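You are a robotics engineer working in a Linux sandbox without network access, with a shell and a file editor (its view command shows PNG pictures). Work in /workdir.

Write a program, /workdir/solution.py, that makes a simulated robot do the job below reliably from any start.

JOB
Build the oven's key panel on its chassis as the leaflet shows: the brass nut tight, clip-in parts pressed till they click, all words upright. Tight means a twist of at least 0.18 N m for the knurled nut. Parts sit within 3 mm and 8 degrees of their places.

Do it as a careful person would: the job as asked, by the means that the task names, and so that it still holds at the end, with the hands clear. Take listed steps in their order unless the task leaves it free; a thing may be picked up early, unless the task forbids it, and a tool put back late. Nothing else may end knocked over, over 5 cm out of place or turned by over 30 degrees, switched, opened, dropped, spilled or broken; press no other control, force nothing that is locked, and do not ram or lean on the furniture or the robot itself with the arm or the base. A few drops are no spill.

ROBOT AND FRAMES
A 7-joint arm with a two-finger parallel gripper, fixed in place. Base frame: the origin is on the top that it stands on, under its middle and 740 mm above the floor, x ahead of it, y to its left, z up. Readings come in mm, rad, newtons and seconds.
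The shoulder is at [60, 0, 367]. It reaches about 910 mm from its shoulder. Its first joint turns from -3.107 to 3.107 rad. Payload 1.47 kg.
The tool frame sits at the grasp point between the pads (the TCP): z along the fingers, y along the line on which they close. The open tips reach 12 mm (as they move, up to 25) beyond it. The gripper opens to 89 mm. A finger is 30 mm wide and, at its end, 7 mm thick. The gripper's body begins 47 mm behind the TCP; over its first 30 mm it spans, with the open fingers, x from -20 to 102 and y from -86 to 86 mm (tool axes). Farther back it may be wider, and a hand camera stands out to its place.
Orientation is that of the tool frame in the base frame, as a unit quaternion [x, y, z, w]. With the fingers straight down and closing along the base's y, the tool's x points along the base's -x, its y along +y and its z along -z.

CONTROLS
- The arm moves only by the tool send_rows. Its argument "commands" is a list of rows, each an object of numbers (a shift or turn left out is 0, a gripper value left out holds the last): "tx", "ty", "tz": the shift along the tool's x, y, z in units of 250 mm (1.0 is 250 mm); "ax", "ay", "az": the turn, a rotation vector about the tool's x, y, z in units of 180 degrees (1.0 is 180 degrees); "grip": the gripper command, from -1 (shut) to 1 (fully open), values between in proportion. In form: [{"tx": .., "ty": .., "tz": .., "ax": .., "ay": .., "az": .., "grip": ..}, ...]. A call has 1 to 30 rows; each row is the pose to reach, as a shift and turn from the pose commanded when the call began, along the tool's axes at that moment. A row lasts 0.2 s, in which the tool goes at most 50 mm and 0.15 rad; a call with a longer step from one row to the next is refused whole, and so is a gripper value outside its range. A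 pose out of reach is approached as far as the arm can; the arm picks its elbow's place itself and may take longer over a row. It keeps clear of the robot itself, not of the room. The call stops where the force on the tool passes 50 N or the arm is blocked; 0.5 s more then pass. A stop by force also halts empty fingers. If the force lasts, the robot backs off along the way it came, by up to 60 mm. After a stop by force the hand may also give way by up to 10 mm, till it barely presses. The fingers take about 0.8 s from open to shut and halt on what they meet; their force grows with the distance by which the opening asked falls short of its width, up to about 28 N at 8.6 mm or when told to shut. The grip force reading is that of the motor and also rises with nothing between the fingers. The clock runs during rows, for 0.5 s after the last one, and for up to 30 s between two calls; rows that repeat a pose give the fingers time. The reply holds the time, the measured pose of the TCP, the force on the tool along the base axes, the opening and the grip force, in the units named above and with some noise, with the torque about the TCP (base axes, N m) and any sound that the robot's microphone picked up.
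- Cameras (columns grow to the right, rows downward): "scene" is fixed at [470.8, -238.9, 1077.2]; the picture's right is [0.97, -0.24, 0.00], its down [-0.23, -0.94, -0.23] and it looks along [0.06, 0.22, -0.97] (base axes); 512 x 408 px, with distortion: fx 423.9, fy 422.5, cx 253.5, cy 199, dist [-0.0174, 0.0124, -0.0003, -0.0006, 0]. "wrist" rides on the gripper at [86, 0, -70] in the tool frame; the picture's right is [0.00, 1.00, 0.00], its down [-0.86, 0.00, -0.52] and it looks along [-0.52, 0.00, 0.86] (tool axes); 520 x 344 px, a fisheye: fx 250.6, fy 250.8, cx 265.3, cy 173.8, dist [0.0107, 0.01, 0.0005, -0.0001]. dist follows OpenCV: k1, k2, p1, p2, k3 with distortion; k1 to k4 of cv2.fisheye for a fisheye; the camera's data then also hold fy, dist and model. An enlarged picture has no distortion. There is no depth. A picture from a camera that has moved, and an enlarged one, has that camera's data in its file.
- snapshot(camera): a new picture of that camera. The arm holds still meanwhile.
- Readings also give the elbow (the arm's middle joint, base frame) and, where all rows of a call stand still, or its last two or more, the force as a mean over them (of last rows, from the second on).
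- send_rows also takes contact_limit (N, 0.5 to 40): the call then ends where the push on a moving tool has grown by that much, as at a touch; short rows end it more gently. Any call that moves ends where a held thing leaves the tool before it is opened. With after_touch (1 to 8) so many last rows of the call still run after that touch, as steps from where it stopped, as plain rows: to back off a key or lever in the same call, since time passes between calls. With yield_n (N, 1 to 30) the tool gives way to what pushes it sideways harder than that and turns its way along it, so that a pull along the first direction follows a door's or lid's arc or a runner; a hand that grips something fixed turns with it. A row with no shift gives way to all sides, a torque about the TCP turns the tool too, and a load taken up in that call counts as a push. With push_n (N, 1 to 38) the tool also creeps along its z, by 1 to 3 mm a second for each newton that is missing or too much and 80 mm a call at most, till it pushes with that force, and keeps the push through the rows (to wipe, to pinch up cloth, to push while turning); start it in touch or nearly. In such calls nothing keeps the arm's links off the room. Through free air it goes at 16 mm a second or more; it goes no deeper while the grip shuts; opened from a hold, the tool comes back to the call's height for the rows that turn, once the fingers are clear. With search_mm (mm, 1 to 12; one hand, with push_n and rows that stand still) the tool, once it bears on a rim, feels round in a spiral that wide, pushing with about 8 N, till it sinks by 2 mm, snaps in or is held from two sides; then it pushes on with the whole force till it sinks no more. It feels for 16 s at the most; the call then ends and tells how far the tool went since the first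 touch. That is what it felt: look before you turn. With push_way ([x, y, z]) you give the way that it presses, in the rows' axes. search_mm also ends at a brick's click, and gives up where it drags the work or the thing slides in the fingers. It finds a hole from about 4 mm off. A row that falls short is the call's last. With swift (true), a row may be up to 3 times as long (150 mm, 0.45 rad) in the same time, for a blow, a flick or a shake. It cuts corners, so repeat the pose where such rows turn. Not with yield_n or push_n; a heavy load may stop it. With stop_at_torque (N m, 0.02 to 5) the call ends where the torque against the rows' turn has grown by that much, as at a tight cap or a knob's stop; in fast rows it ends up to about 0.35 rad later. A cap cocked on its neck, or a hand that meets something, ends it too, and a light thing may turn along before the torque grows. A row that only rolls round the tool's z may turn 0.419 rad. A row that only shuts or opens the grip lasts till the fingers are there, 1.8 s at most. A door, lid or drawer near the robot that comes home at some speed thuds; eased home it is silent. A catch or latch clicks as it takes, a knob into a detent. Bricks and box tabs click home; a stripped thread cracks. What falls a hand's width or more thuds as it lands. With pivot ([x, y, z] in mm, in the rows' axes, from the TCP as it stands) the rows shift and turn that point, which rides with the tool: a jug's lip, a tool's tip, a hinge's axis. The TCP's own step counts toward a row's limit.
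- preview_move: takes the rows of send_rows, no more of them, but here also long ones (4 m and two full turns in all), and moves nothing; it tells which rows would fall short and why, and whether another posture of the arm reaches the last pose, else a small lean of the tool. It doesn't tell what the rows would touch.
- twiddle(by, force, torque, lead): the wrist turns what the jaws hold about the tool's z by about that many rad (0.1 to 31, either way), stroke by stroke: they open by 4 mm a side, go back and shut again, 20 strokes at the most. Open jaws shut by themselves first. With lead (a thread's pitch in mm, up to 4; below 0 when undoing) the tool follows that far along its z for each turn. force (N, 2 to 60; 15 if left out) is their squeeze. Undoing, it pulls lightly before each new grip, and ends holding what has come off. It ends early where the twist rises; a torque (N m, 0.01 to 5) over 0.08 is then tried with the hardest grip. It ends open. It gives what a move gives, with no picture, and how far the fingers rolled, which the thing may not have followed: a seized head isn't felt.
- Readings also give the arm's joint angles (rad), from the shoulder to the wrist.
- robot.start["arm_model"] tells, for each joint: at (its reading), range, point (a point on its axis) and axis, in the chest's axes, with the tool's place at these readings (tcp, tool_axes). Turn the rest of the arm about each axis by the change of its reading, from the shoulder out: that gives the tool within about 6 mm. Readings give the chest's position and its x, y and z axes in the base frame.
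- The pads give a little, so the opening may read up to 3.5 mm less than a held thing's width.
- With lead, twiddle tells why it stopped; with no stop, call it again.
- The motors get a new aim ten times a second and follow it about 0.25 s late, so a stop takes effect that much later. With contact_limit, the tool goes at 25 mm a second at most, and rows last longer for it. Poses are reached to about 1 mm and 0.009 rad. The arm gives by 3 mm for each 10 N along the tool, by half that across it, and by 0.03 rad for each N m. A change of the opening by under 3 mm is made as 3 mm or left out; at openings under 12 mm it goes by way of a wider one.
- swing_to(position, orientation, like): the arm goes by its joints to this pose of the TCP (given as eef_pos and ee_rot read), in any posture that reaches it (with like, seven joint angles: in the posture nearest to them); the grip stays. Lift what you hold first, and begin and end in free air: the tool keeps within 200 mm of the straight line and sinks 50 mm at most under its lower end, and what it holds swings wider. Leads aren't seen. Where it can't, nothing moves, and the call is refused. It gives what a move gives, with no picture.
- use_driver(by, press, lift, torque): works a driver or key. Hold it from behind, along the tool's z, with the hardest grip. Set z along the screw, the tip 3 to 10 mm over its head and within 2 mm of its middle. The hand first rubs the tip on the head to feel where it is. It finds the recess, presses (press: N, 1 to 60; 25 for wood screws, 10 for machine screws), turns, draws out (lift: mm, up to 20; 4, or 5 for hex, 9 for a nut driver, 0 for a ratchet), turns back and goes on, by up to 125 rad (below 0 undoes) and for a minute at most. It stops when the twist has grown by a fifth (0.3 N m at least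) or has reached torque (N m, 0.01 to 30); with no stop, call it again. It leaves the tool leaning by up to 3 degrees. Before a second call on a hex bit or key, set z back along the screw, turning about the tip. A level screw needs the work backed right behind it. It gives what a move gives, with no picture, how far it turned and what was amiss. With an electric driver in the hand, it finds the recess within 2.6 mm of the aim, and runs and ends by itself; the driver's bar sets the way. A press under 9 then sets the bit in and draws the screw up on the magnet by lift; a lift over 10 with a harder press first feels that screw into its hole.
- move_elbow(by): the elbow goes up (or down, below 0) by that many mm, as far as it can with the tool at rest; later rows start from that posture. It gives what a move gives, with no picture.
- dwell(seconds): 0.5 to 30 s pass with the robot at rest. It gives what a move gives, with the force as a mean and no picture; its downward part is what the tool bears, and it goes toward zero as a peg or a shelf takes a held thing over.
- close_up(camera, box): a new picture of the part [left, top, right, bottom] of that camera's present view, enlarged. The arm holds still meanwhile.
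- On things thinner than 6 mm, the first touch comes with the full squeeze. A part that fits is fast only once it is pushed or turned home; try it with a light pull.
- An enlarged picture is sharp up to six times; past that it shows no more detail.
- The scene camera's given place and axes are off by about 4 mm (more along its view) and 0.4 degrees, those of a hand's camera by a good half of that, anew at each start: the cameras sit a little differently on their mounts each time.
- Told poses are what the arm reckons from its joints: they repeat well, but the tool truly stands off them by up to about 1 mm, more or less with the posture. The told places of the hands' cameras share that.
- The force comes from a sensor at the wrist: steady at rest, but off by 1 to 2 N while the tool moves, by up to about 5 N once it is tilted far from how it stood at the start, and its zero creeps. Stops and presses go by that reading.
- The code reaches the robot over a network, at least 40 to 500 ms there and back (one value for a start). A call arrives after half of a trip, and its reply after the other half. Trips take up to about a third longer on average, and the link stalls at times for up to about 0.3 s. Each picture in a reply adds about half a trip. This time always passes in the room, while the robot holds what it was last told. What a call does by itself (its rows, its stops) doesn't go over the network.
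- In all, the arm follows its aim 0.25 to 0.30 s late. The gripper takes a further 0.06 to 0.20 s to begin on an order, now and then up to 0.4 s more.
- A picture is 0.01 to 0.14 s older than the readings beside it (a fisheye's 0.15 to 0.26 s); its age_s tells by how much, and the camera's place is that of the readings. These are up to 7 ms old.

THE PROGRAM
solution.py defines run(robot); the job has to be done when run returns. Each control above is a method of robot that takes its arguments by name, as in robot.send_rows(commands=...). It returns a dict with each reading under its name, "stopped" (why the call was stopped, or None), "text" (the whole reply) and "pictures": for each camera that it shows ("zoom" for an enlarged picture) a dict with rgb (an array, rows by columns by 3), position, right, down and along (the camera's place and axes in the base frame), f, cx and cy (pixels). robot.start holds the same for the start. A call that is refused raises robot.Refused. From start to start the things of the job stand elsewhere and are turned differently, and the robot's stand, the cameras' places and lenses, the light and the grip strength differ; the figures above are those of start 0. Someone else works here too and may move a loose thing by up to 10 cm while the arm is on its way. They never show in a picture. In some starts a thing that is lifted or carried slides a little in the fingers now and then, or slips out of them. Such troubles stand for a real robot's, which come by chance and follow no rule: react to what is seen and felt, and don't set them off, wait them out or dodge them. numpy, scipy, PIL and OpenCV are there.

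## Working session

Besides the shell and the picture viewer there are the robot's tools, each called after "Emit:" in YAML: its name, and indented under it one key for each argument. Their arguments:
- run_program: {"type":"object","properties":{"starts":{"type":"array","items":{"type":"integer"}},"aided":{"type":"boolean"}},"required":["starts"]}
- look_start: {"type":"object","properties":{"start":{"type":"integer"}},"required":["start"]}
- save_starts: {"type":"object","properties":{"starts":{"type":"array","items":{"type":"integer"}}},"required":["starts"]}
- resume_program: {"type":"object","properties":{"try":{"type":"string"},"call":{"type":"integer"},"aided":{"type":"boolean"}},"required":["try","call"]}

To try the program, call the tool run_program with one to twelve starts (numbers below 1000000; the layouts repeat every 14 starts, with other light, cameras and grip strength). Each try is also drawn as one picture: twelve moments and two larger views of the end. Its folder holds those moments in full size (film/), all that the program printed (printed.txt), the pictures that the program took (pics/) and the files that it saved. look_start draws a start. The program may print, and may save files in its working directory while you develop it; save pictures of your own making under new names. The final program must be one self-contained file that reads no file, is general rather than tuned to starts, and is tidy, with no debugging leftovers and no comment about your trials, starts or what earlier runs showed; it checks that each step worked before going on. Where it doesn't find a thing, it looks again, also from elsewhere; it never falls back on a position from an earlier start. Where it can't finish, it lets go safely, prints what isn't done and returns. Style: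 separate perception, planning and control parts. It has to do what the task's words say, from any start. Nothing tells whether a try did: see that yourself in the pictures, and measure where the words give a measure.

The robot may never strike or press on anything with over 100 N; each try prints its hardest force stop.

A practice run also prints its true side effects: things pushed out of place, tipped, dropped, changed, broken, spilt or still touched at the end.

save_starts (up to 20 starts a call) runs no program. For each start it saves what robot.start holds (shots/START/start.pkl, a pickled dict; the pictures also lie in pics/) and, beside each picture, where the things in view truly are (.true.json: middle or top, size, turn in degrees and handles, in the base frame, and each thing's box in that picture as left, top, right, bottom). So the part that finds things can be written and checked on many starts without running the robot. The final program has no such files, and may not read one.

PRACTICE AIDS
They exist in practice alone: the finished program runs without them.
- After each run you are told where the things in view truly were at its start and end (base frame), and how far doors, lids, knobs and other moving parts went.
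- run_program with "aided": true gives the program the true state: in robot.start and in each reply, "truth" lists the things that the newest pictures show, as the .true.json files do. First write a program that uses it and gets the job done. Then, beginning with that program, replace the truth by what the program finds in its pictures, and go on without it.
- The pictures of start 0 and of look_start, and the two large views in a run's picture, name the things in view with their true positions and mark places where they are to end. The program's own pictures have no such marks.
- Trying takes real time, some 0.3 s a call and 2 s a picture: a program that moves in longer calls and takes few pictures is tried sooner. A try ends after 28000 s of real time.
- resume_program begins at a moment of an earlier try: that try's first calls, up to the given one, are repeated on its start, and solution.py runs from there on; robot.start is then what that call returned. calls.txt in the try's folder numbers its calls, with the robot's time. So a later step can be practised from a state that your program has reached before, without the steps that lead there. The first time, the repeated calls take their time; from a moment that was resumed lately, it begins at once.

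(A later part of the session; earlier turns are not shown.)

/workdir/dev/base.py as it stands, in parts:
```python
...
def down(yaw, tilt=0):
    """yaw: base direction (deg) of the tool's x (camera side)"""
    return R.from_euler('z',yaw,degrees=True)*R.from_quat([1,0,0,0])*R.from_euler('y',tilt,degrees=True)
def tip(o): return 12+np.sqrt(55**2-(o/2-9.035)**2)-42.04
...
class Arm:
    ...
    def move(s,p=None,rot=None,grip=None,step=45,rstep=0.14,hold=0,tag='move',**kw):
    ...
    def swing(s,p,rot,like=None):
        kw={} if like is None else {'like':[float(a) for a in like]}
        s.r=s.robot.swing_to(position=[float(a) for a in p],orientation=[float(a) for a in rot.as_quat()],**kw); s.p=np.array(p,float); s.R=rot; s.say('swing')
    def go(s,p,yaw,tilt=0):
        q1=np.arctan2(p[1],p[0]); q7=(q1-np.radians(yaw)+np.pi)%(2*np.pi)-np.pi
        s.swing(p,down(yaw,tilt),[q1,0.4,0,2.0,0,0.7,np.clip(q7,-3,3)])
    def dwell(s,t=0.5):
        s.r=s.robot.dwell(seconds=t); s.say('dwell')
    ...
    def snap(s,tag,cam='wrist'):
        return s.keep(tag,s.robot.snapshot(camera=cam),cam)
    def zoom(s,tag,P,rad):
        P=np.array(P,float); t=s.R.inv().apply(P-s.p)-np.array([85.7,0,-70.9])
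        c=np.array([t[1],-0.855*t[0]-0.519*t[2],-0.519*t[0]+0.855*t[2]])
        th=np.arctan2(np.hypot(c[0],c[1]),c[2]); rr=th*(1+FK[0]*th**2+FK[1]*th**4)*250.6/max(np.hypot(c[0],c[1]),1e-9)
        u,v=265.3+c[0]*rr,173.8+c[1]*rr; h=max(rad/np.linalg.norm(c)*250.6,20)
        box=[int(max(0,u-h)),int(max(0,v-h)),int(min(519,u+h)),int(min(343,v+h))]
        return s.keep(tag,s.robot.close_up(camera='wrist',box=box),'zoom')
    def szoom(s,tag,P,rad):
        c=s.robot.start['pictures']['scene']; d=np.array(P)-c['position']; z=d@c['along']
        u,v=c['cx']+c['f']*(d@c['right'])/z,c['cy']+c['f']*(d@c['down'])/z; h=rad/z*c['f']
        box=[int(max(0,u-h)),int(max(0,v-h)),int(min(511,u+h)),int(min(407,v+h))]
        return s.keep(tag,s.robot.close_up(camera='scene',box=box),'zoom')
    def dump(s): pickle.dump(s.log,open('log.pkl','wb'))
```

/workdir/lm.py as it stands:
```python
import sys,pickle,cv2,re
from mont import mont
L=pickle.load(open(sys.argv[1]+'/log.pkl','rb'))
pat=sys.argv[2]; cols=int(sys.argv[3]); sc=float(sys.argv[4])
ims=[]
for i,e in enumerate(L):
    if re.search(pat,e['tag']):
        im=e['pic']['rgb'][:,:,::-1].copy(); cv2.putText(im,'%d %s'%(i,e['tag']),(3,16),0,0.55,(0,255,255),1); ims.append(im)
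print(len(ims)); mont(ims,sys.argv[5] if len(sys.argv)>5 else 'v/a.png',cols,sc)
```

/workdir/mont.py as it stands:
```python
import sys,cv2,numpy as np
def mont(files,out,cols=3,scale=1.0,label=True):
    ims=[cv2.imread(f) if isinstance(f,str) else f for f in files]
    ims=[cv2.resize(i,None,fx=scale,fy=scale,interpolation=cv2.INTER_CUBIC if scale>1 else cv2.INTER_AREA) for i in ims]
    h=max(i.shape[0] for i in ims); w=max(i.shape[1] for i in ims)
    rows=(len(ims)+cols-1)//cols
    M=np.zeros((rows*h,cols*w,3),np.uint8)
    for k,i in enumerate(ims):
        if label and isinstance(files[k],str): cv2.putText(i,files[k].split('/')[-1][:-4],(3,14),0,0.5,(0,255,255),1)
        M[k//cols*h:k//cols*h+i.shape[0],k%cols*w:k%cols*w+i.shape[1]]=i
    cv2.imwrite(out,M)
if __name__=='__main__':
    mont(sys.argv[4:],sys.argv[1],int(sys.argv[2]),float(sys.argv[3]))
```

View /workdir/v/a.png

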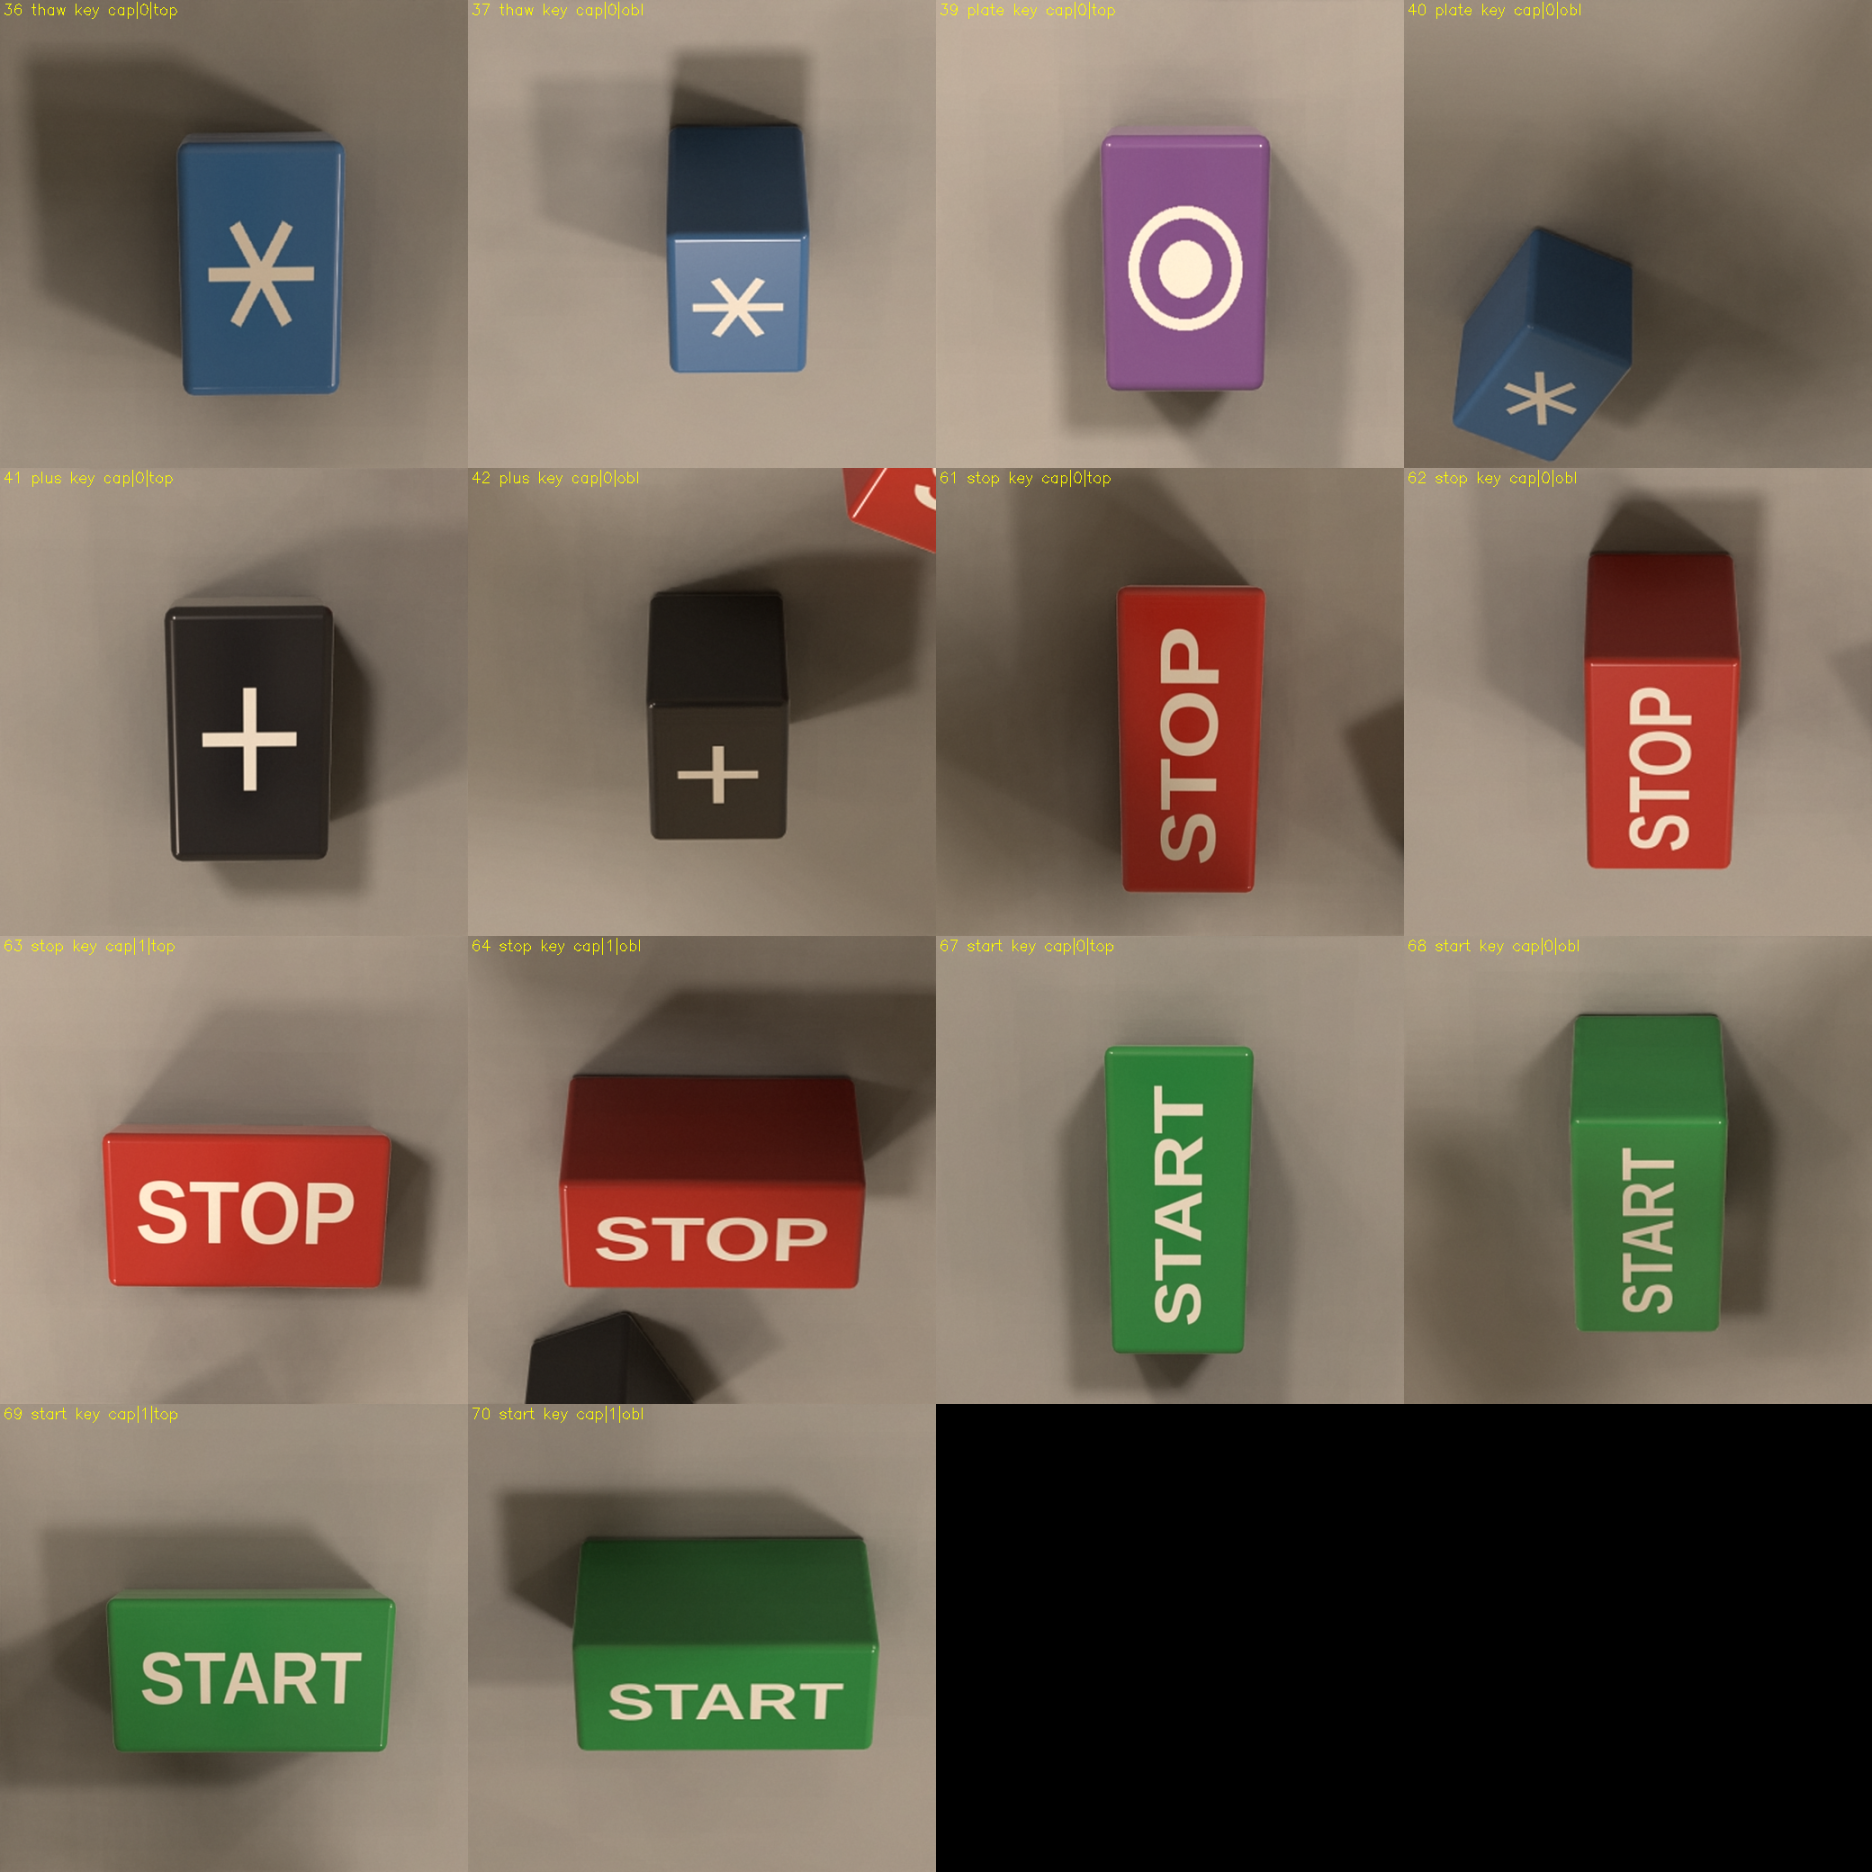

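View /workdir/v/b.png

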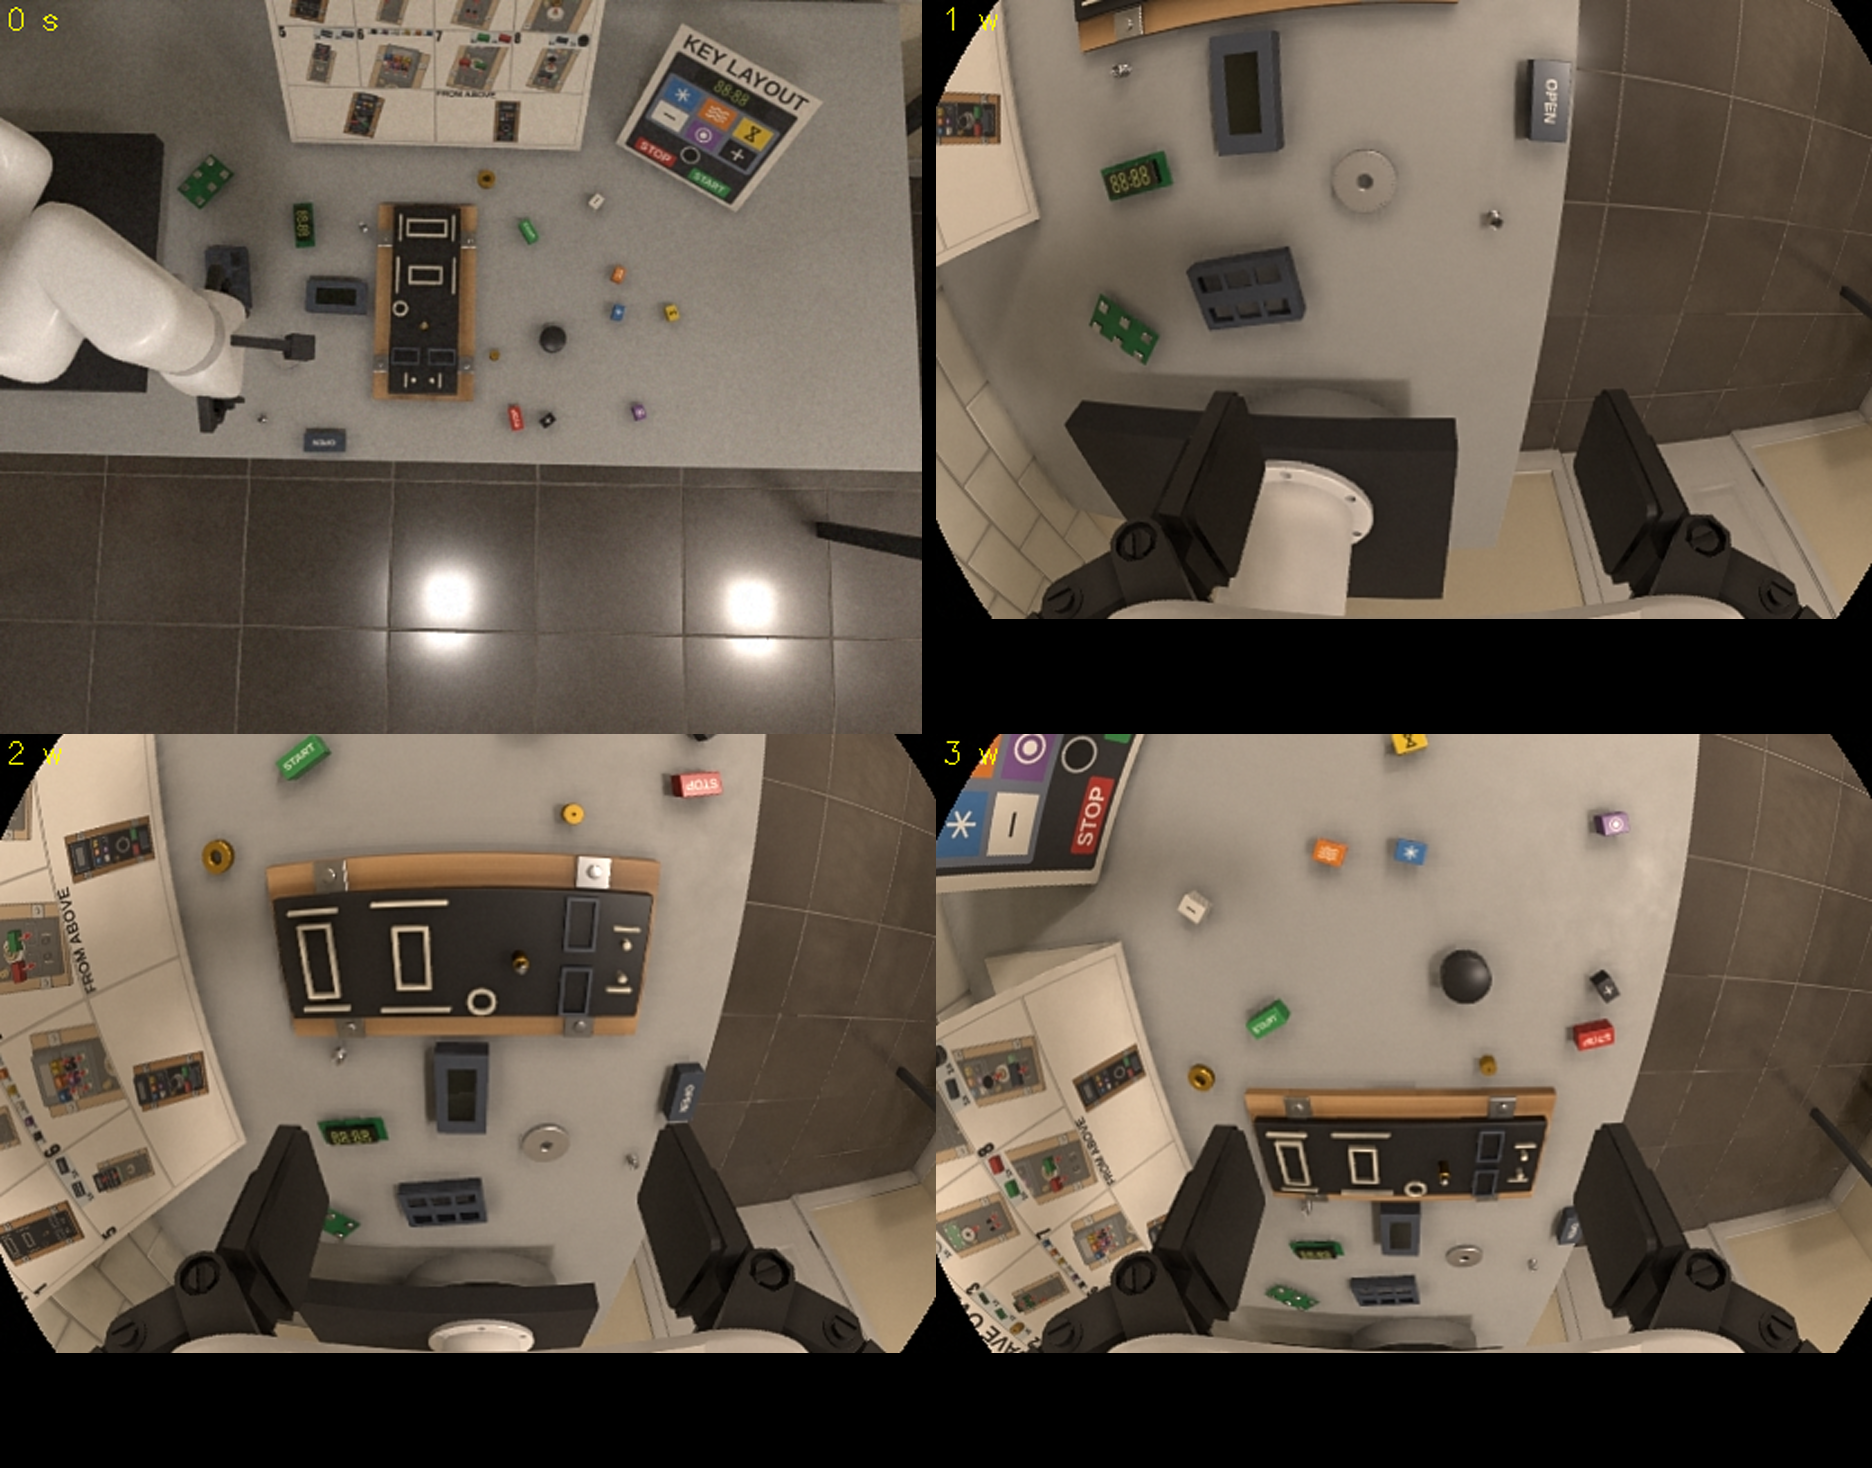

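```bash
cd /workdir; cat > dev/e2.py <<'EOF'
def run(robot):
    a=Arm(robot)
    try:
        C=np.array([503,8,22.])
        a.go([450,0,200],0); 
        a.move([460,0,130],hold=4); a.snap('w')
        for yaw in (0,-90,90,170):
            d=np.array([np.cos(np.radians(yaw)),np.sin(np.radians(yaw)),0])
            for y in (95,35,-30,-90):
                P=C+[0,y,0]
                a.go(np.r_[P[:2],100]-d*(55 if yaw in (0,170) else 20),yaw); a.dwell(); a.zoom('ch|%d|%d'%(yaw,y),P,52)
        for yaw in (0,-90):
            d=np.array([np.cos(np.radians(yaw)),np.sin(np.radians(yaw)),0])
            for x,y,rad in ((0,95,45),(0,35,45),(-35,-10,20),(0,-30,25),(0,-70,45),(0,-100,30)):
                P=C+[x,y,5]
                try:
                    a.go(np.r_[P[:2],125]+d*110,yaw,25); a.dwell(); a.zoom('low|%d|%d'%(yaw,y),P,rad)
                except robot.Refused as e: print(e)
    finally: a.dump()
EOF
python3 - <<'EOF'
import sys; sys.path.insert(0,'/workdir/dev')
from base import *
print(down(0,25).as_matrix(), down(0,25).apply([86,0,-70]))
EOF
```

```text
[[ 0.90630779  0.          0.42261826]
 [ 0.         -1.          0.        ]
 [ 0.42261826  0.         -0.90630779]] [48.35919136  0.         99.7867156 ]
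```

```bash
cd /workdir; sed -i 's/a.go(np.r_\[P\[:2\],125\]+d\*110,yaw,25)/a.go(np.r_[P[:2],92]+d*45,yaw,-25)/' dev/e2.py; cat dev/base.py dev/e2.py > solution.py; cat > dev/e3.py <<'EOF'
def run(robot):
    a=Arm(robot)
    try:
        a.go([450,-50,250],0); a.snap('s','scene'); a.snap('w')
        a.szoom('z',[330,-40,0],90); a.szoom('z',[650,60,0],90)
        print(a.truth.keys())
        sc=robot.start['pictures']['scene']
        opn=[k for k in a.truth if 'open' in k or 'door' in k]
        for name in opn+['switch board','display board','key frame','display cover','timer knob','power key cap','round beeper','start key cap']:
            if name not in a.truth: continue
            t=a.truth[name]; print(t)
            c=np.array(t['centre']); w=t['size'][1]; h=t['size'][2]
            yaw=(t['yaw']+90)%180-90
            if name in ('timer knob','round beeper'): yaw=0
            try:
                a.go(np.r_[c[:2],90],yaw); a.move(grip=w+12,hold=3)
                z=max(h-12,2)+tip(w)
                a.move(np.r_[c[:2],z],contact_limit=10,step=10)
                a.move(grip=0,hold=3,tag='shut'); a.move(np.r_[c[:2],120]); 
                a.zoom(name+'|hand',a.p-[0,0,z-h/2],max(t['size'][:2])*.5+12)
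                j=a.r['joint angles']; p=a.p.copy(); rot=a.R
                S=np.array([620,-90,620.]); u=sc['position']-S; u/=np.linalg.norm(u)
                a.go([480,-50,330],0)
                for k,zdir in enumerate([u,np.array([0.85,-0.2,0.5])]):
                    zdir=zdir/np.linalg.norm(zdir); y=np.cross(zdir,[0,0,1.]) if k else np.cross(zdir,[-1,0,0.]); y/=np.linalg.norm(y); x=np.cross(y,zdir)
                    a.swing(S,R.from_matrix(np.c_[x,y,zdir])); a.dwell()
                    a.szoom(name+'|under',S+zdir*(z-h/2),max(max(t['size'][:2])*.5+14,35))
                a.go([480,-50,330],0)
                a.swing(p,rot,j); a.move(np.r_[c[:2],z+10]); a.move(np.r_[c[:2],z+0.5],contact_limit=5,step=5); a.move(grip=w+12,hold=3); a.move(np.r_[c[:2],120])
            except robot.Refused as e: print(name,e)
    finally: a.dump()
EOF
```

```text
(no output)
```

Emit:
run_program:
  starts: [4]
  aided: true

```text
start 4: the program ran to its end; ended at 77 s after 87 calls; force stops 0; side effects: none; picture: runs/006_start4/film.png
truly, at the start (base frame, mm): scale ring middle [305.0, -63.0, 4.0], turned -76.0 degrees; coil spring middle [408.0, 120.0, 7.0], turned 35.0 degrees; coil spring middle [277.0, -158.0, 7.0], turned -96.0 degrees; display board middle [323.0, 122.0, 8.0], turned -83.0 degrees; display cover middle [375.0, 16.0, 10.0], turned 179.0 degrees; switch board middle [177.0, 184.0, 6.0], turned -130.0 degrees; key frame middle [220.0, 39.0, 9.0], turned 97.0 degrees; thaw key cap middle [771.0, 2.0, 8.0], turned 77.0 degrees; power key cap middle [772.0, 57.0, 8.0], turned -110.0 degrees; timer key cap middle [847.0, 3.0, 8.0], turned -72.0 degrees; minus key cap middle [741.0, 163.0, 8.0], turned -131.0 degrees;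 plate key cap middle [800.0, -138.0, 8.0], turned -73.0 degrees; plus key cap middle [673.0, -152.0, 8.0], turned -141.0 degrees; round beeper middle [599.0, -62.0, 7.0], turned -109.0 degrees; knurled nut middle [583.0, 196.0, 5.0], turned -146.0 degrees; timer knob middle [680.0, -38.0, 11.0], turned 68.0 degrees
truly, at the end (base frame, mm): scale ring middle [305.0, -63.0, 4.0], turned -76.0 degrees; coil spring middle [408.0, 120.0, 7.0], turned 35.0 degrees; coil spring middle [277.0, -158.0, 7.0], turned -96.0 degrees; display board middle [323.0, 122.0, 8.0], turned -83.0 degrees; display cover middle [375.0, 16.0, 10.0], turned 179.0 degrees; switch board middle [177.0, 184.0, 6.0], turned -130.0 degrees; key frame middle [220.0, 39.0, 9.0], turned 97.0 degrees; thaw key cap middle [771.0, 2.0, 8.0], turned 77.0 degrees; power key cap middle [772.0, 57.0, 8.0], turned -110.0 degrees; timer key cap middle [847.0, 3.0, 8.0], turned -72.0 degrees; minus key cap middle [741.0, 163.0, 8.0], turned -131.0 degrees; plate key cap middle [800.0, -138.0, 8.0], turned -73.0 degrees; plus key cap middle [673.0, -152.0, 8.0], turned -141.0 degrees; round beeper middle [599.0, -62.0, 7.0], turned -109.0 degrees; knurled nut middle [583.0, 196.0, 5.0], turned -146.0 degrees; timer knob middle [680.0, -38.0, 11.0], turned 68.0 degrees
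 []
dwell          t=61.2 p=[548.0, -61.2, 91.9] err=[ 0.   0.8 -0.1] rerr=[ 0. -0.  0.] F=[0.1, -0.1, 0.2] T=[0.01, 0.02, -0.01] o=88.7 g=0.1 None ['mean force: [0.03, -0.09, 0.06]']
swing          t=62.1 p=[548.1, -90.9, 91.9] err=[ 0.1  1.1 -0.1] rerr=[ 0.1 -0.   0.1] F=[0.6, 0.3, 0.0] T=[-0.05, 0.09, 0.02] o=88.7 g=0.0 None []
dwell          t=63.2 p=[547.7, -91.6, 91.9] err=[-0.3  0.4 -0.1] rerr=[ 0. -0.  0.] F=[0.3, -0.2, 0.0] T=[0.01, 0.05, -0.01] o=88.7 g=0.0 None ['mean force: [0.05, -0.14, 0.11]']
swing          t=65.6 p=[502.6, 58.4, 92.2] err=[-0.4  0.4  0.2] rerr=[-0.2 -0.2  0.1] F=[0.5, -0.2, -0.1] T=[-0.01, 0.09, 0.06] o=88.7 g=0.1 None []
dwell          t=66.6 p=[502.8, 58.3, 92.1] err=[-0.2  0.3  0.1] rerr=[-0.2 -0.2  0.2] F=[0.5, 0.1, 0.2] T=[-0.06, 0.1, 0.06] o=88.7 g=0.0 None ['mean force: [0.51, -0.1, 0.01]']
swing          t=67.6 p=[503.6, -2.4, 92.3] err=[ 0.6 -0.4  0.3] rerr=[ 0.1  0.1 -0.1] F=[0.4, -0.2, -0.3] T=[-0.03, 0.08, 0.05] o=88.7 g=0.0 None []
dwell          t=68.7 p=[503.2, -1.7, 92.0] err=[0.2 0.3 0. ] rerr=[ 0.   0.2 -0.1] F=[0.6, 0.0, 0.3] T=[-0.05, 0.11, 0.07] o=88.7 g=0.2 None ['mean force: [0.39, -0.14, 0.1]']
swing          t=69.7 p=[467.6, -46.7, 91.6] err=[-0.4  0.3 -0.4] rerr=[ 0.1  0.3 -0. ] F=[0.3, -0.2, -0.1] T=[0.0, 0.07, 0.04] o=88.7 g=0.0 None []
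dwell          t=70.7 p=[468.1, -46.7, 91.7] err=[ 0.1  0.3 -0.3] rerr=[ 0.   0.2 -0.1] F=[0.3, -0.2, 0.2] T=[-0.02, 0.07, 0.04] o=88.7 g=0.0 None ['mean force: [0.28, -0.09, 0.12]']
swing          t=71.8 p=[503.1, -66.8, 91.6] err=[ 0.1  0.2 -0.4] rerr=[0.1 0.2 0.1] F=[0.5, -0.1, 0.3] T=[-0.06, 0.09, 0.06] o=88.7 g=0.0 None []
dwell          t=72.8 p=[503.0, -66.6, 91.8] err=[ 0.   0.4 -0.2] rerr=[-0.   0.2 -0. ] F=[0.5, -0.1, 0.1] T=[-0.05, 0.1, 0.07] o=88.7 g=0.2 None ['mean force: [0.42, -0.05, 0.08]']
swing          t=73.7 p=[502.7, -106.5, 91.9] err=[-0.3  0.5 -0.1] rerr=[ 0.1  0.2 -0. ] F=[0.2, -0.3, -0.1] T=[-0.01, 0.07, 0.05] o=88.7 g=0.0 None []
dwell          t=74.8 p=[503.1, -106.5, 91.9] err=[ 0.1  0.5 -0.1] rerr=[ 0.   0.2 -0.1] F=[0.4, 0.0, 0.1] T=[-0.05, 0.08, 0.05] o=88.7 g=0.1 None ['mean force: [0.41, -0.13, -0.03]']
swing          t=75.7 p=[502.8, -136.5, 92.1] err=[-0.2  0.5  0.1] rerr=[ 0.1  0.2 -0. ] F=[0.7, -0.2, 0.0] T=[-0.01, 0.12, 0.07] o=88.7 g=0.1 None []
dwell          t=76.7 p=[502.9, -136.7, 92.1] err=[-0.1  0.3  0.1] rerr=[ 0.   0.2 -0.1] F=[0.7, -0.3, -0.4] T=[0.02, 0.13, 0.08] o=88.7 g=0.0 None ['mean force: [0.55, -0.1, 0.04]']
```

```bash
cd /workdir; cat dev/base.py dev/e3.py > solution.py
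```

```text
(no output)
```

Emit:
run_program:
  starts: [9]
  aided: true

```text
start 9: the program ran to its end; ended at 89 s after 61 calls; force stops 0; side effects: kp frame is still touched; picture: runs/007_start9/film.png
truly, at the start (base frame, mm): scale ring middle [742.0, 180.0, 4.0], turned 160.0 degrees; coil spring middle [214.0, 212.0, 7.0], turned -117.0 degrees; coil spring middle [294.0, 61.0, 7.0], turned 71.0 degrees; display board middle [380.0, 216.0, 8.0], turned -18.0 degrees; display cover middle [242.0, 291.0, 10.0], turned 14.0 degrees; switch board middle [413.0, 124.0, 6.0], turned 55.0 degrees; key frame middle [285.0, 162.0, 9.0], turned -99.0 degrees; thaw key cap middle [774.0, -23.0, 8.0], turned 48.0 degrees; power key cap middle [436.0, -42.0, 8.0], turned -42.0 degrees; timer key cap middle [568.0, -47.0, 8.0], turned -71.0 degrees; minus key cap middle [813.0, 27.0, 8.0], turned 88.0 degrees; plate key cap middle [772.0, 301.0, 8.0], turned 168.0 degrees; plus key cap middle [726.0, -9.0, 8.0], turned -169.0 degrees; round beeper middle [489.0, 269.0, 7.0], turned 169.0 degrees; knurled nut middle [821.0, 167.0, 5.0], turned -43.0 degrees; timer knob middle [741.0, 55.0, 11.0], turned -76.0 degrees
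truly, at the end (base frame, mm): scale ring middle [742.0, 180.0, 4.0], turned 160.0 degrees; display board middle [380.0, 216.0, 8.0], turned -18.0 degrees; display cover middle [243.0, 291.0, 10.0], turned 14.0 degrees; switch board middle [490.0, -54.0, 321.0], turned 1.0 degrees; key frame middle [479.0, -51.0, 306.0], turned -180.0 degrees; thaw key cap middle [774.0, -23.0, 8.0], turned 48.0 degrees; power key cap middle [437.0, -42.0, 8.0], turned -42.0 degrees; timer key cap middle [568.0, -47.0, 8.0], turned -71.0 degrees; minus key cap middle [813.0, 27.0, 8.0], turned 88.0 degrees; plate key cap middle [772.0, 301.0, 8.0], turned 168.0 degrees; plus key cap middle [726.0, -9.0, 8.0], turned -169.0 degrees; round beeper middle [489.0, 269.0, 7.0], turned 169.0 degrees; knurled nut middle [821.0, 167.0, 5.0], turned -43.0 degrees; timer knob middle [741.0, 55.0, 10.0], turned -76.0 degrees; stop key cap middle [663.0, 228.0, 9.0], turned -13.0 degrees; start key cap middle [659.0, 78.0, 9.0], turned 89.0 degrees
-0.02, 0.01, 0.0] o=58.0 g=27.6 None ['mean force: [-0.07, 0.25, -0.39]']
move           t=73.1 p=[437.0, -41.3, 34.5] err=[1.  0.7 5.6] rerr=[-0.  -0.1  0.1] F=[-0.2, 0.6, 2.2] T=[-0.04, 0.01, -0.01] o=58.0 g=27.3 stopped in row 7: the force on the tool changed by as much as was asked; the commanded pose now lies on the row's line, as far along as the tool got ["stopped in row 7: the force on the tool changed by as much as was asked; the commanded pose now lies on the row's line, as far along as the tool got"]
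shut           t=74.5 p=[436.9, -41.6, 34.5] err=[-0.1 -0.3  0. ] rerr=[0. 0. 0.] F=[0.0, 0.2, 1.9] T=[-0.04, 0.0, -0.01] o=58.0 g=27.9 None ['mean force: [0.09, 0.49, 1.83]']
move           t=75.6 p=[435.0, -42.6, 119.1] err=[-1.  -0.6 -0.9] rerr=[-0.1  0.  -0. ] F=[0.0, 0.2, -0.5] T=[-0.03, 0.02, 0.0] o=58.0 g=27.9 None []
swing          t=77.4 p=[480.5, -50.0, 330.6] err=[0.5 0.  0.6] rerr=[ 0.   0.1 -0.1] F=[0.0, 0.3, -0.5] T=[-0.03, 0.02, 0.0] o=58.0 g=27.9 None []
power key cap it found no way there; nothing moved
{'name': 'round beeper', 'centre': [489.0, 269.0, 7.0], 'size': [14.0, 14.0, 13.0], 'yaw': 169.0, 'tilt': 0, 'foot_top_z': [0.0, 13.0]}
swing          t=80.0 p=[489.9, 268.1, 91.5] err=[ 0.9 -0.9  1.5] rerr=[-0.2  0.  -0.1] F=[-0.1, 0.4, -0.6] T=[-0.04, 0.0, -0.01] o=58.0 g=27.4 None []
move           t=82.2 p=[489.0, 268.9, 89.8] err=[ 0.  -0.1 -0.2] rerr=[-0.2  0.  -0.1] F=[-0.2, 0.3, -0.5] T=[-0.03, -0.02, 0.0] o=58.0 g=27.9 None ['mean force: [-0.08, 0.32, -0.56]']
move           t=84.8 p=[490.1, 269.3, 56.4] err=[ 1.1  0.3 29.5] rerr=[-0.2 -0.1 -0.1] F=[-0.2, 0.4, 0.7] T=[-0.03, 0.01, 0.0] o=58.0 g=27.4 stopped in row 5: the force on the tool changed by as much as was asked; the commanded pose now lies on the row's line, as far along as the tool got ["stopped in row 5: the force on the tool changed by as much as was asked; the commanded pose now lies on the row's line, as far along as the tool got"]
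shut           t=86.2 p=[489.0, 269.0, 56.7] err=[-1.1 -0.3  0.3] rerr=[ 0.   0.1 -0. ] F=[-0.3, 0.5, 0.2] T=[-0.05, -0.02, 0.01] o=58.0 g=27.8 None ['mean force: [-0.1, 0.38, 0.19]']
move           t=87.3 p=[487.5, 268.1, 119.7] err=[-1.5 -0.9 -0.3] rerr=[ 0.   0.1 -0. ] F=[-0.3, -0.1, -0.4] T=[0.03, -0.02, 0.0] o=58.0 g=27.7 None []
swing          t=89.1 p=[479.9, -50.1, 330.2] err=[-0.1 -0.1  0.2] rerr=[-0.1  0.  -0.1] F=[0.1, 0.4, -0.6] T=[-0.05, 0.02, 0.01] o=58.0 g=27.4 None []
round beeper it found no way there; nothing moved
```

```bash
cd /workdir; cut -c1-330 runs/007_start9/printed.txt | head -48; python3 lm.py runs/006_start4 'low' 4 1;  python3 lm.py runs/007_start9 '.' 4 1 v/b.png
```

```text
swing          t=3.4 p=[450.1, -50.1, 249.7] err=[ 0.1 -0.1 -0.3] rerr=[ 0.1  0.2 -0.1] F=[0.0, 0.0, 0.3] T=[-0.01, 0.0, 0.0] o=88.8 g=0.1 None []
dict_keys(['scale ring', 'spring0', 'spring1', 'display board', 'display cover', 'switch board', 'key frame', 'thaw key cap', 'power key cap', 'timer key cap', 'minus key cap', 'plate key cap', 'plus key cap', 'round beeper', 'knurled nut', 'timer knob'])
{'name': 'switch board', 'centre': [413.0, 124.0, 6.0], 'size': [72.0, 47.0, 12.0], 'yaw': 55.0, 'tilt': 0, 'foot_top_z': [0.0, 12.0]}
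swing          t=5.5 p=[412.6, 124.8, 90.0] err=[-0.4  0.8  0. ] rerr=[-0.3 -0.3  0. ] F=[0.0, 0.0, 0.1] T=[0.01, 0.01, 0.0] o=88.8 g=0.1 None []
move           t=7.4 p=[412.9, 124.2, 89.8] err=[-0.1  0.2 -0.2] rerr=[-0.1  0.2  0. ] F=[0.1, 0.0, 0.0] T=[-0.01, 0.02, 0.0] o=58.8 g=0.1 None ['mean force: [0.06, 0.07, 0.03]']
move           t=10.6 p=[412.8, 123.1, 24.4] err=[-0.2 -0.9 -0.6] rerr=[-0.1  0.2  0. ] F=[0.3, 0.1, 0.2] T=[-0.01, 0.04, 0.01] o=58.8 g=0.0 None []
shut           t=12.5 p=[412.8, 123.3, 24.6] err=[-0.2 -0.7 -0.4] rerr=[-0.1  0.2  0. ] F=[0.2, 0.1, 0.4] T=[-0.02, 0.03, 0.0] o=46.8 g=27.8 None ['mean force: [0.19, -0.02, 0.32]']
move           t=13.7 p=[412.7, 124.1, 119.9] err=[-0.3  0.1 -0.1] rerr=[-0.1  0.2  0. ] F=[0.1, 0.1, -0.2] T=[-0.02, 0.02, 0.0] o=46.8 g=27.8 None []
swing          t=15.6 p=[480.5, -50.6, 330.2] err=[ 0.5 -0.6  0.2] rerr=[0.  0.  0.1] F=[0.0, 0.0, 0.0] T=[-0.01, 0.02, 0.0] o=46.8 g=27.8 None []
switch board it found no way there; nothing moved
{'name': 'display board', 'centre': [380.0, 216.0, 8.0], 'size': [66.0, 28.0, 16.0], 'yaw': -18.0, 'tilt': 0, 'foot_top_z': [0.0, 16.0]}
swing          t=18.1 p=[379.8, 215.8, 89.6] err=[-0.2 -0.2 -0.4] rerr=[0.1 0.1 0.3] F=[0.0, -0.2, 0.1] T=[0.03, 0.0, -0.01] o=46.8 g=27.9 None []
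move           t=19.5 p=[380.2, 215.8, 89.9] err=[ 0.2 -0.2 -0.1] rerr=[ 0.2 -0.   0.3] F=[0.1, 0.0, -0.1] T=[0.0, 0.01, 0.0] o=46.8 g=27.8 None ['mean force: [0.09, 0.08, -0.05]']
move           t=22.6 p=[380.6, 216.9, 40.6] err=[ 0.6  0.9 11.9] rerr=[ 0.2 -0.   0.3] F=[-0.5, -0.5, 2.5] T=[0.01, 0.05, 0.01] o=46.8 g=27.9 stopped in row 7: the force on the tool changed by as much as was asked; the commanded pose now lies on the row's line, as far along as the tool got ["stopped in row 7: the force on the t
shut           t=24.1 p=[379.6, 216.0, 40.5] err=[-1.  -0.9 -0.1] rerr=[0. 0. 0.] F=[0.0, 0.1, 0.6] T=[0.02, 0.03, -0.01] o=46.8 g=27.7 None ['mean force: [0.09, 0.11, 0.82]']
move           t=25.2 p=[379.8, 215.7, 119.6] err=[-0.2 -0.3 -0.4] rerr=[-0.2 -0.1 -0.3] F=[0.0, 0.1, -0.8] T=[-0.01, 0.01, 0.0] o=46.8 g=27.6 None []
swing          t=27.6 p=[480.3, -50.5, 330.2] err=[ 0.3 -0.5  0.2] rerr=[ 0.1  0.  -0.2] F=[0.2, -0.2, -0.5] T=[0.03, 0.04, 0.0] o=46.8 g=27.6 None []
display board it found no way there; nothing moved
{'name': 'key frame', 'centre': [285.0, 162.0, 9.0], 'size': [88.0, 58.0, 18.0], 'yaw': -99.0, 'tilt': 0, 'foot_top_z': [0.0, 18.0]}
swing          t=29.6 p=[284.4, 162.0, 89.8] err=[-0.6  0.  -0.2] rerr=[-0.1  0.1  0.1] F=[0.1, 0.0, -0.2] T=[0.0, 0.01, 0.0] o=46.8 g=28.0 None []
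move           t=31.4 p=[284.6, 162.0, 89.8] err=[-0.4  0.  -0.2] rerr=[-0.1  0.1  0.1] F=[0.2, 0.1, 0.0] T=[-0.02, 0.02, 0.0] o=69.7 g=0.1 None ['mean force: [0.08, 0.15, 0.0]']
move           t=34.6 p=[285.1, 162.7, 27.4] err=[0.1 0.7 0.2] rerr=[-0.2  0.1  0.1] F=[0.1, 0.2, 0.0] T=[-0.02, 0.03, 0.01] o=69.7 g=0.1 None []
shut           t=36.4 p=[285.2, 162.7, 27.6] err=[0.2 0.7 0.4] rerr=[-0.1  0.1  0.1] F=[0.2, 0.2, 0.1] T=[-0.01, 0.03, 0.0] o=58.0 g=27.8 None ['mean force: [0.13, 0.24, 0.33]']
move           t=37.7 p=[284.4, 161.8, 119.6] err=[-0.6 -0.2 -0.4] rerr=[-0.1  0.1  0.1] F=[-0.1, 0.4, -0.3] T=[-0.05, -0.02, 0.0] o=58.0 g=27.5 None []
swing          t=40.4 p=[480.2, -48.7, 329.3] err=[ 0.2  1.3 -0.7] rerr=[-0.1  0.   0. ] F=[-0.1, 0.1, -0.4] T=[-0.01, -0.02, -0.01] o=58.0 g=27.7 None []
key frame it found no way there; nothing moved
{'name': 'display cover', 'centre': [242.0, 291.0, 10.0], 'size': [84.0, 44.0, 20.0], 'yaw': 14.0, 'tilt': 0, 'foot_top_z': [0.0, 20.0]}
swing          t=43.8 p=[242.8, 291.2, 90.5] err=[0.8 0.2 0.5] rerr=[-0.1 -0.2  0.1] F=[-0.1, 0.2, -0.5] T=[-0.04, -0.01, 0.01] o=58.0 g=27.4 None []
move           t=45.3 p=[242.8, 291.1, 90.3] err=[0.8 0.1 0.3] rerr=[-0.2 -0.3  0.1] F=[-0.2, 0.2, -0.6] T=[-0.04, -0.02, 0.0] o=58.0 g=17.6 None ['mean force: [-0.08, 0.21, -0.55]']
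move           t=48.0 p=[242.1, 291.6, 47.0] err=[ 0.1  0.6 15.6] rerr=[-0.1 -0.2  0.1] F=[-0.2, 0.1, 0.5] T=[-0.02, -0.04, 0.0] o=58.0 g=17.0 stopped in row 6: the force on the tool changed by as much as was asked; the commanded pose now lies on the row's line, as far along as the tool got ["stopped in row 6: the force on the t
shut           t=49.5 p=[242.8, 290.9, 46.9] err=[ 0.7 -0.7 -0.1] rerr=[0. 0. 0.] F=[0.2, 0.2, 0.2] T=[-0.02, -0.03, -0.01] o=58.0 g=27.3 None ['mean force: [0.07, 0.24, 0.2]']
move           t=50.5 p=[242.3, 290.4, 120.2] err=[ 0.3 -0.6  0.2] rerr=[0.1 0.1 0. ] F=[-0.5, 0.4, -0.3] T=[-0.03, -0.08, 0.01] o=58.0 g=27.7 None []
swing          t=54.0 p=[480.4, -49.9, 330.0] err=[0.4 0.1 0. ] rerr=[0.1 0.3 0.1] F=[0.0, 0.4, -0.5] T=[-0.06, 0.02, 0.0] o=58.0 g=27.9 None []
display cover it found no way there; nothing moved
{'name': 'timer knob', 'centre': [741.0, 55.0, 11.0], 'size': [37.0, 37.0, 21.0], 'yaw': -76.0, 'tilt': 0, 'foot_top_z': [0.0, 21.0]}
swing          t=56.3 p=[740.6, 56.0, 89.4] err=[-0.4  1.  -0.6] rerr=[-0.1 -0.1  0. ] F=[-0.3, 0.4, -0.6] T=[-0.05, -0.03, 0.0] o=58.0 g=27.7 None []
move           t=57.8 p=[740.8, 56.0, 89.5] err=[-0.2  1.  -0.5] rerr=[-0.1 -0.1  0. ] F=[0.0, 0.2, -0.4] T=[-0.02, 0.01, 0.0] o=58.0 g=27.9 None ['mean force: [-0.02, 0.2, -0.51]']
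move           t=60.7 p=[741.4, 55.8, 34.3] err=[0.4 0.8 1.2] rerr=[-0.1 -0.1  0. ] F=[0.0, 0.2, 1.7] T=[-0.02, 0.04, 0.01] o=58.0 g=27.8 None []
shut           t=62.1 p=[741.3, 55.8, 34.3] err=[0.3 0.8 1.2] rerr=[-0.1 -0.1  0. ] F=[0.7, 0.4, 2.5] T=[-0.06, 0.03, 0.01] o=58.0 g=27.3 None ['mean force: [0.58, 0.34, 2.44]']
move           t=64.0 p=[741.1, 55.0, 120.5] err=[0.1 0.  0.5] rerr=[-0.1 -0.1  0. ] F=[-0.2, 0.4, -0.5] T=[-0.06, -0.02, 0.0] o=58.0 g=27.5 None []
swing          t=66.3 p=[480.4, -50.2, 330.1] err=[ 0.4 -0.2  0.1] rerr=[-0.1 -0.1 -0.1] F=[0.1, 0.3, -0.5] T=[-0.03, 0.01, -0.01] o=58.0 g=27.4 None []
timer knob it found no way there; nothing moved
{'name': 'power key cap', 'centre': [436.0, -42.0, 8.0], 'size': [20.0, 14.0, 16.0], 'yaw': -42.0, 'tilt': 0, 'foot_top_z': [0.0, 16.0]}
swing          t=68.3 p=[436.2, -41.7, 90.6] err=[0.2 0.3 0.6] rerr=[-0.1 -0.1  0.1] F=[-0.1, 0.3, -0.4] T=[-0.03, -0.01, 0.0] o=58.0 g=27.5 None []
move           t=69.7 p=[436.2, -41.8, 90.5] err=[0.2 0.2 0.5] rerr=[-0.  -0.1  0.1] F=[0.0, 0.2, -0.3] T=[-0.02, 0.01, 0.0] o=58.0 g=27.6 None ['mean force: [-0.07, 0.25, -0.39]']
move           t=73.1 p=[437.0, -41.3, 34.5] err=[1.  0.7 5.6] rerr=[-0.  -0.1  0.1] F=[-0.2, 0.6, 2.2] T=[-0.04, 0.01, -0.01] o=58.0 g=27.3 stopped in row 7: the force on the tool changed by as much as was asked; the commanded pose now lies on the row's line, as far along as the tool got ["stopped in row 7: the force on the too
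shut           t=74.5 p=[436.9, -41.6, 34.5] err=[-0.1 -0.3  0. ] rerr=[0. 0. 0.] F=[0.0, 0.2, 1.9] T=[-0.04, 0.0, -0.01] o=58.0 g=27.9 None ['mean force: [0.09, 0.49, 1.83]']
move           t=75.6 p=[435.0, -42.6, 119.1] err=[-1.  -0.6 -0.9] rerr=[-0.1  0.  -0. ] F=[0.0, 0.2, -0.5] T=[-0.03, 0.02, 0.0] o=58.0 g=27.9 None []
12
11
```

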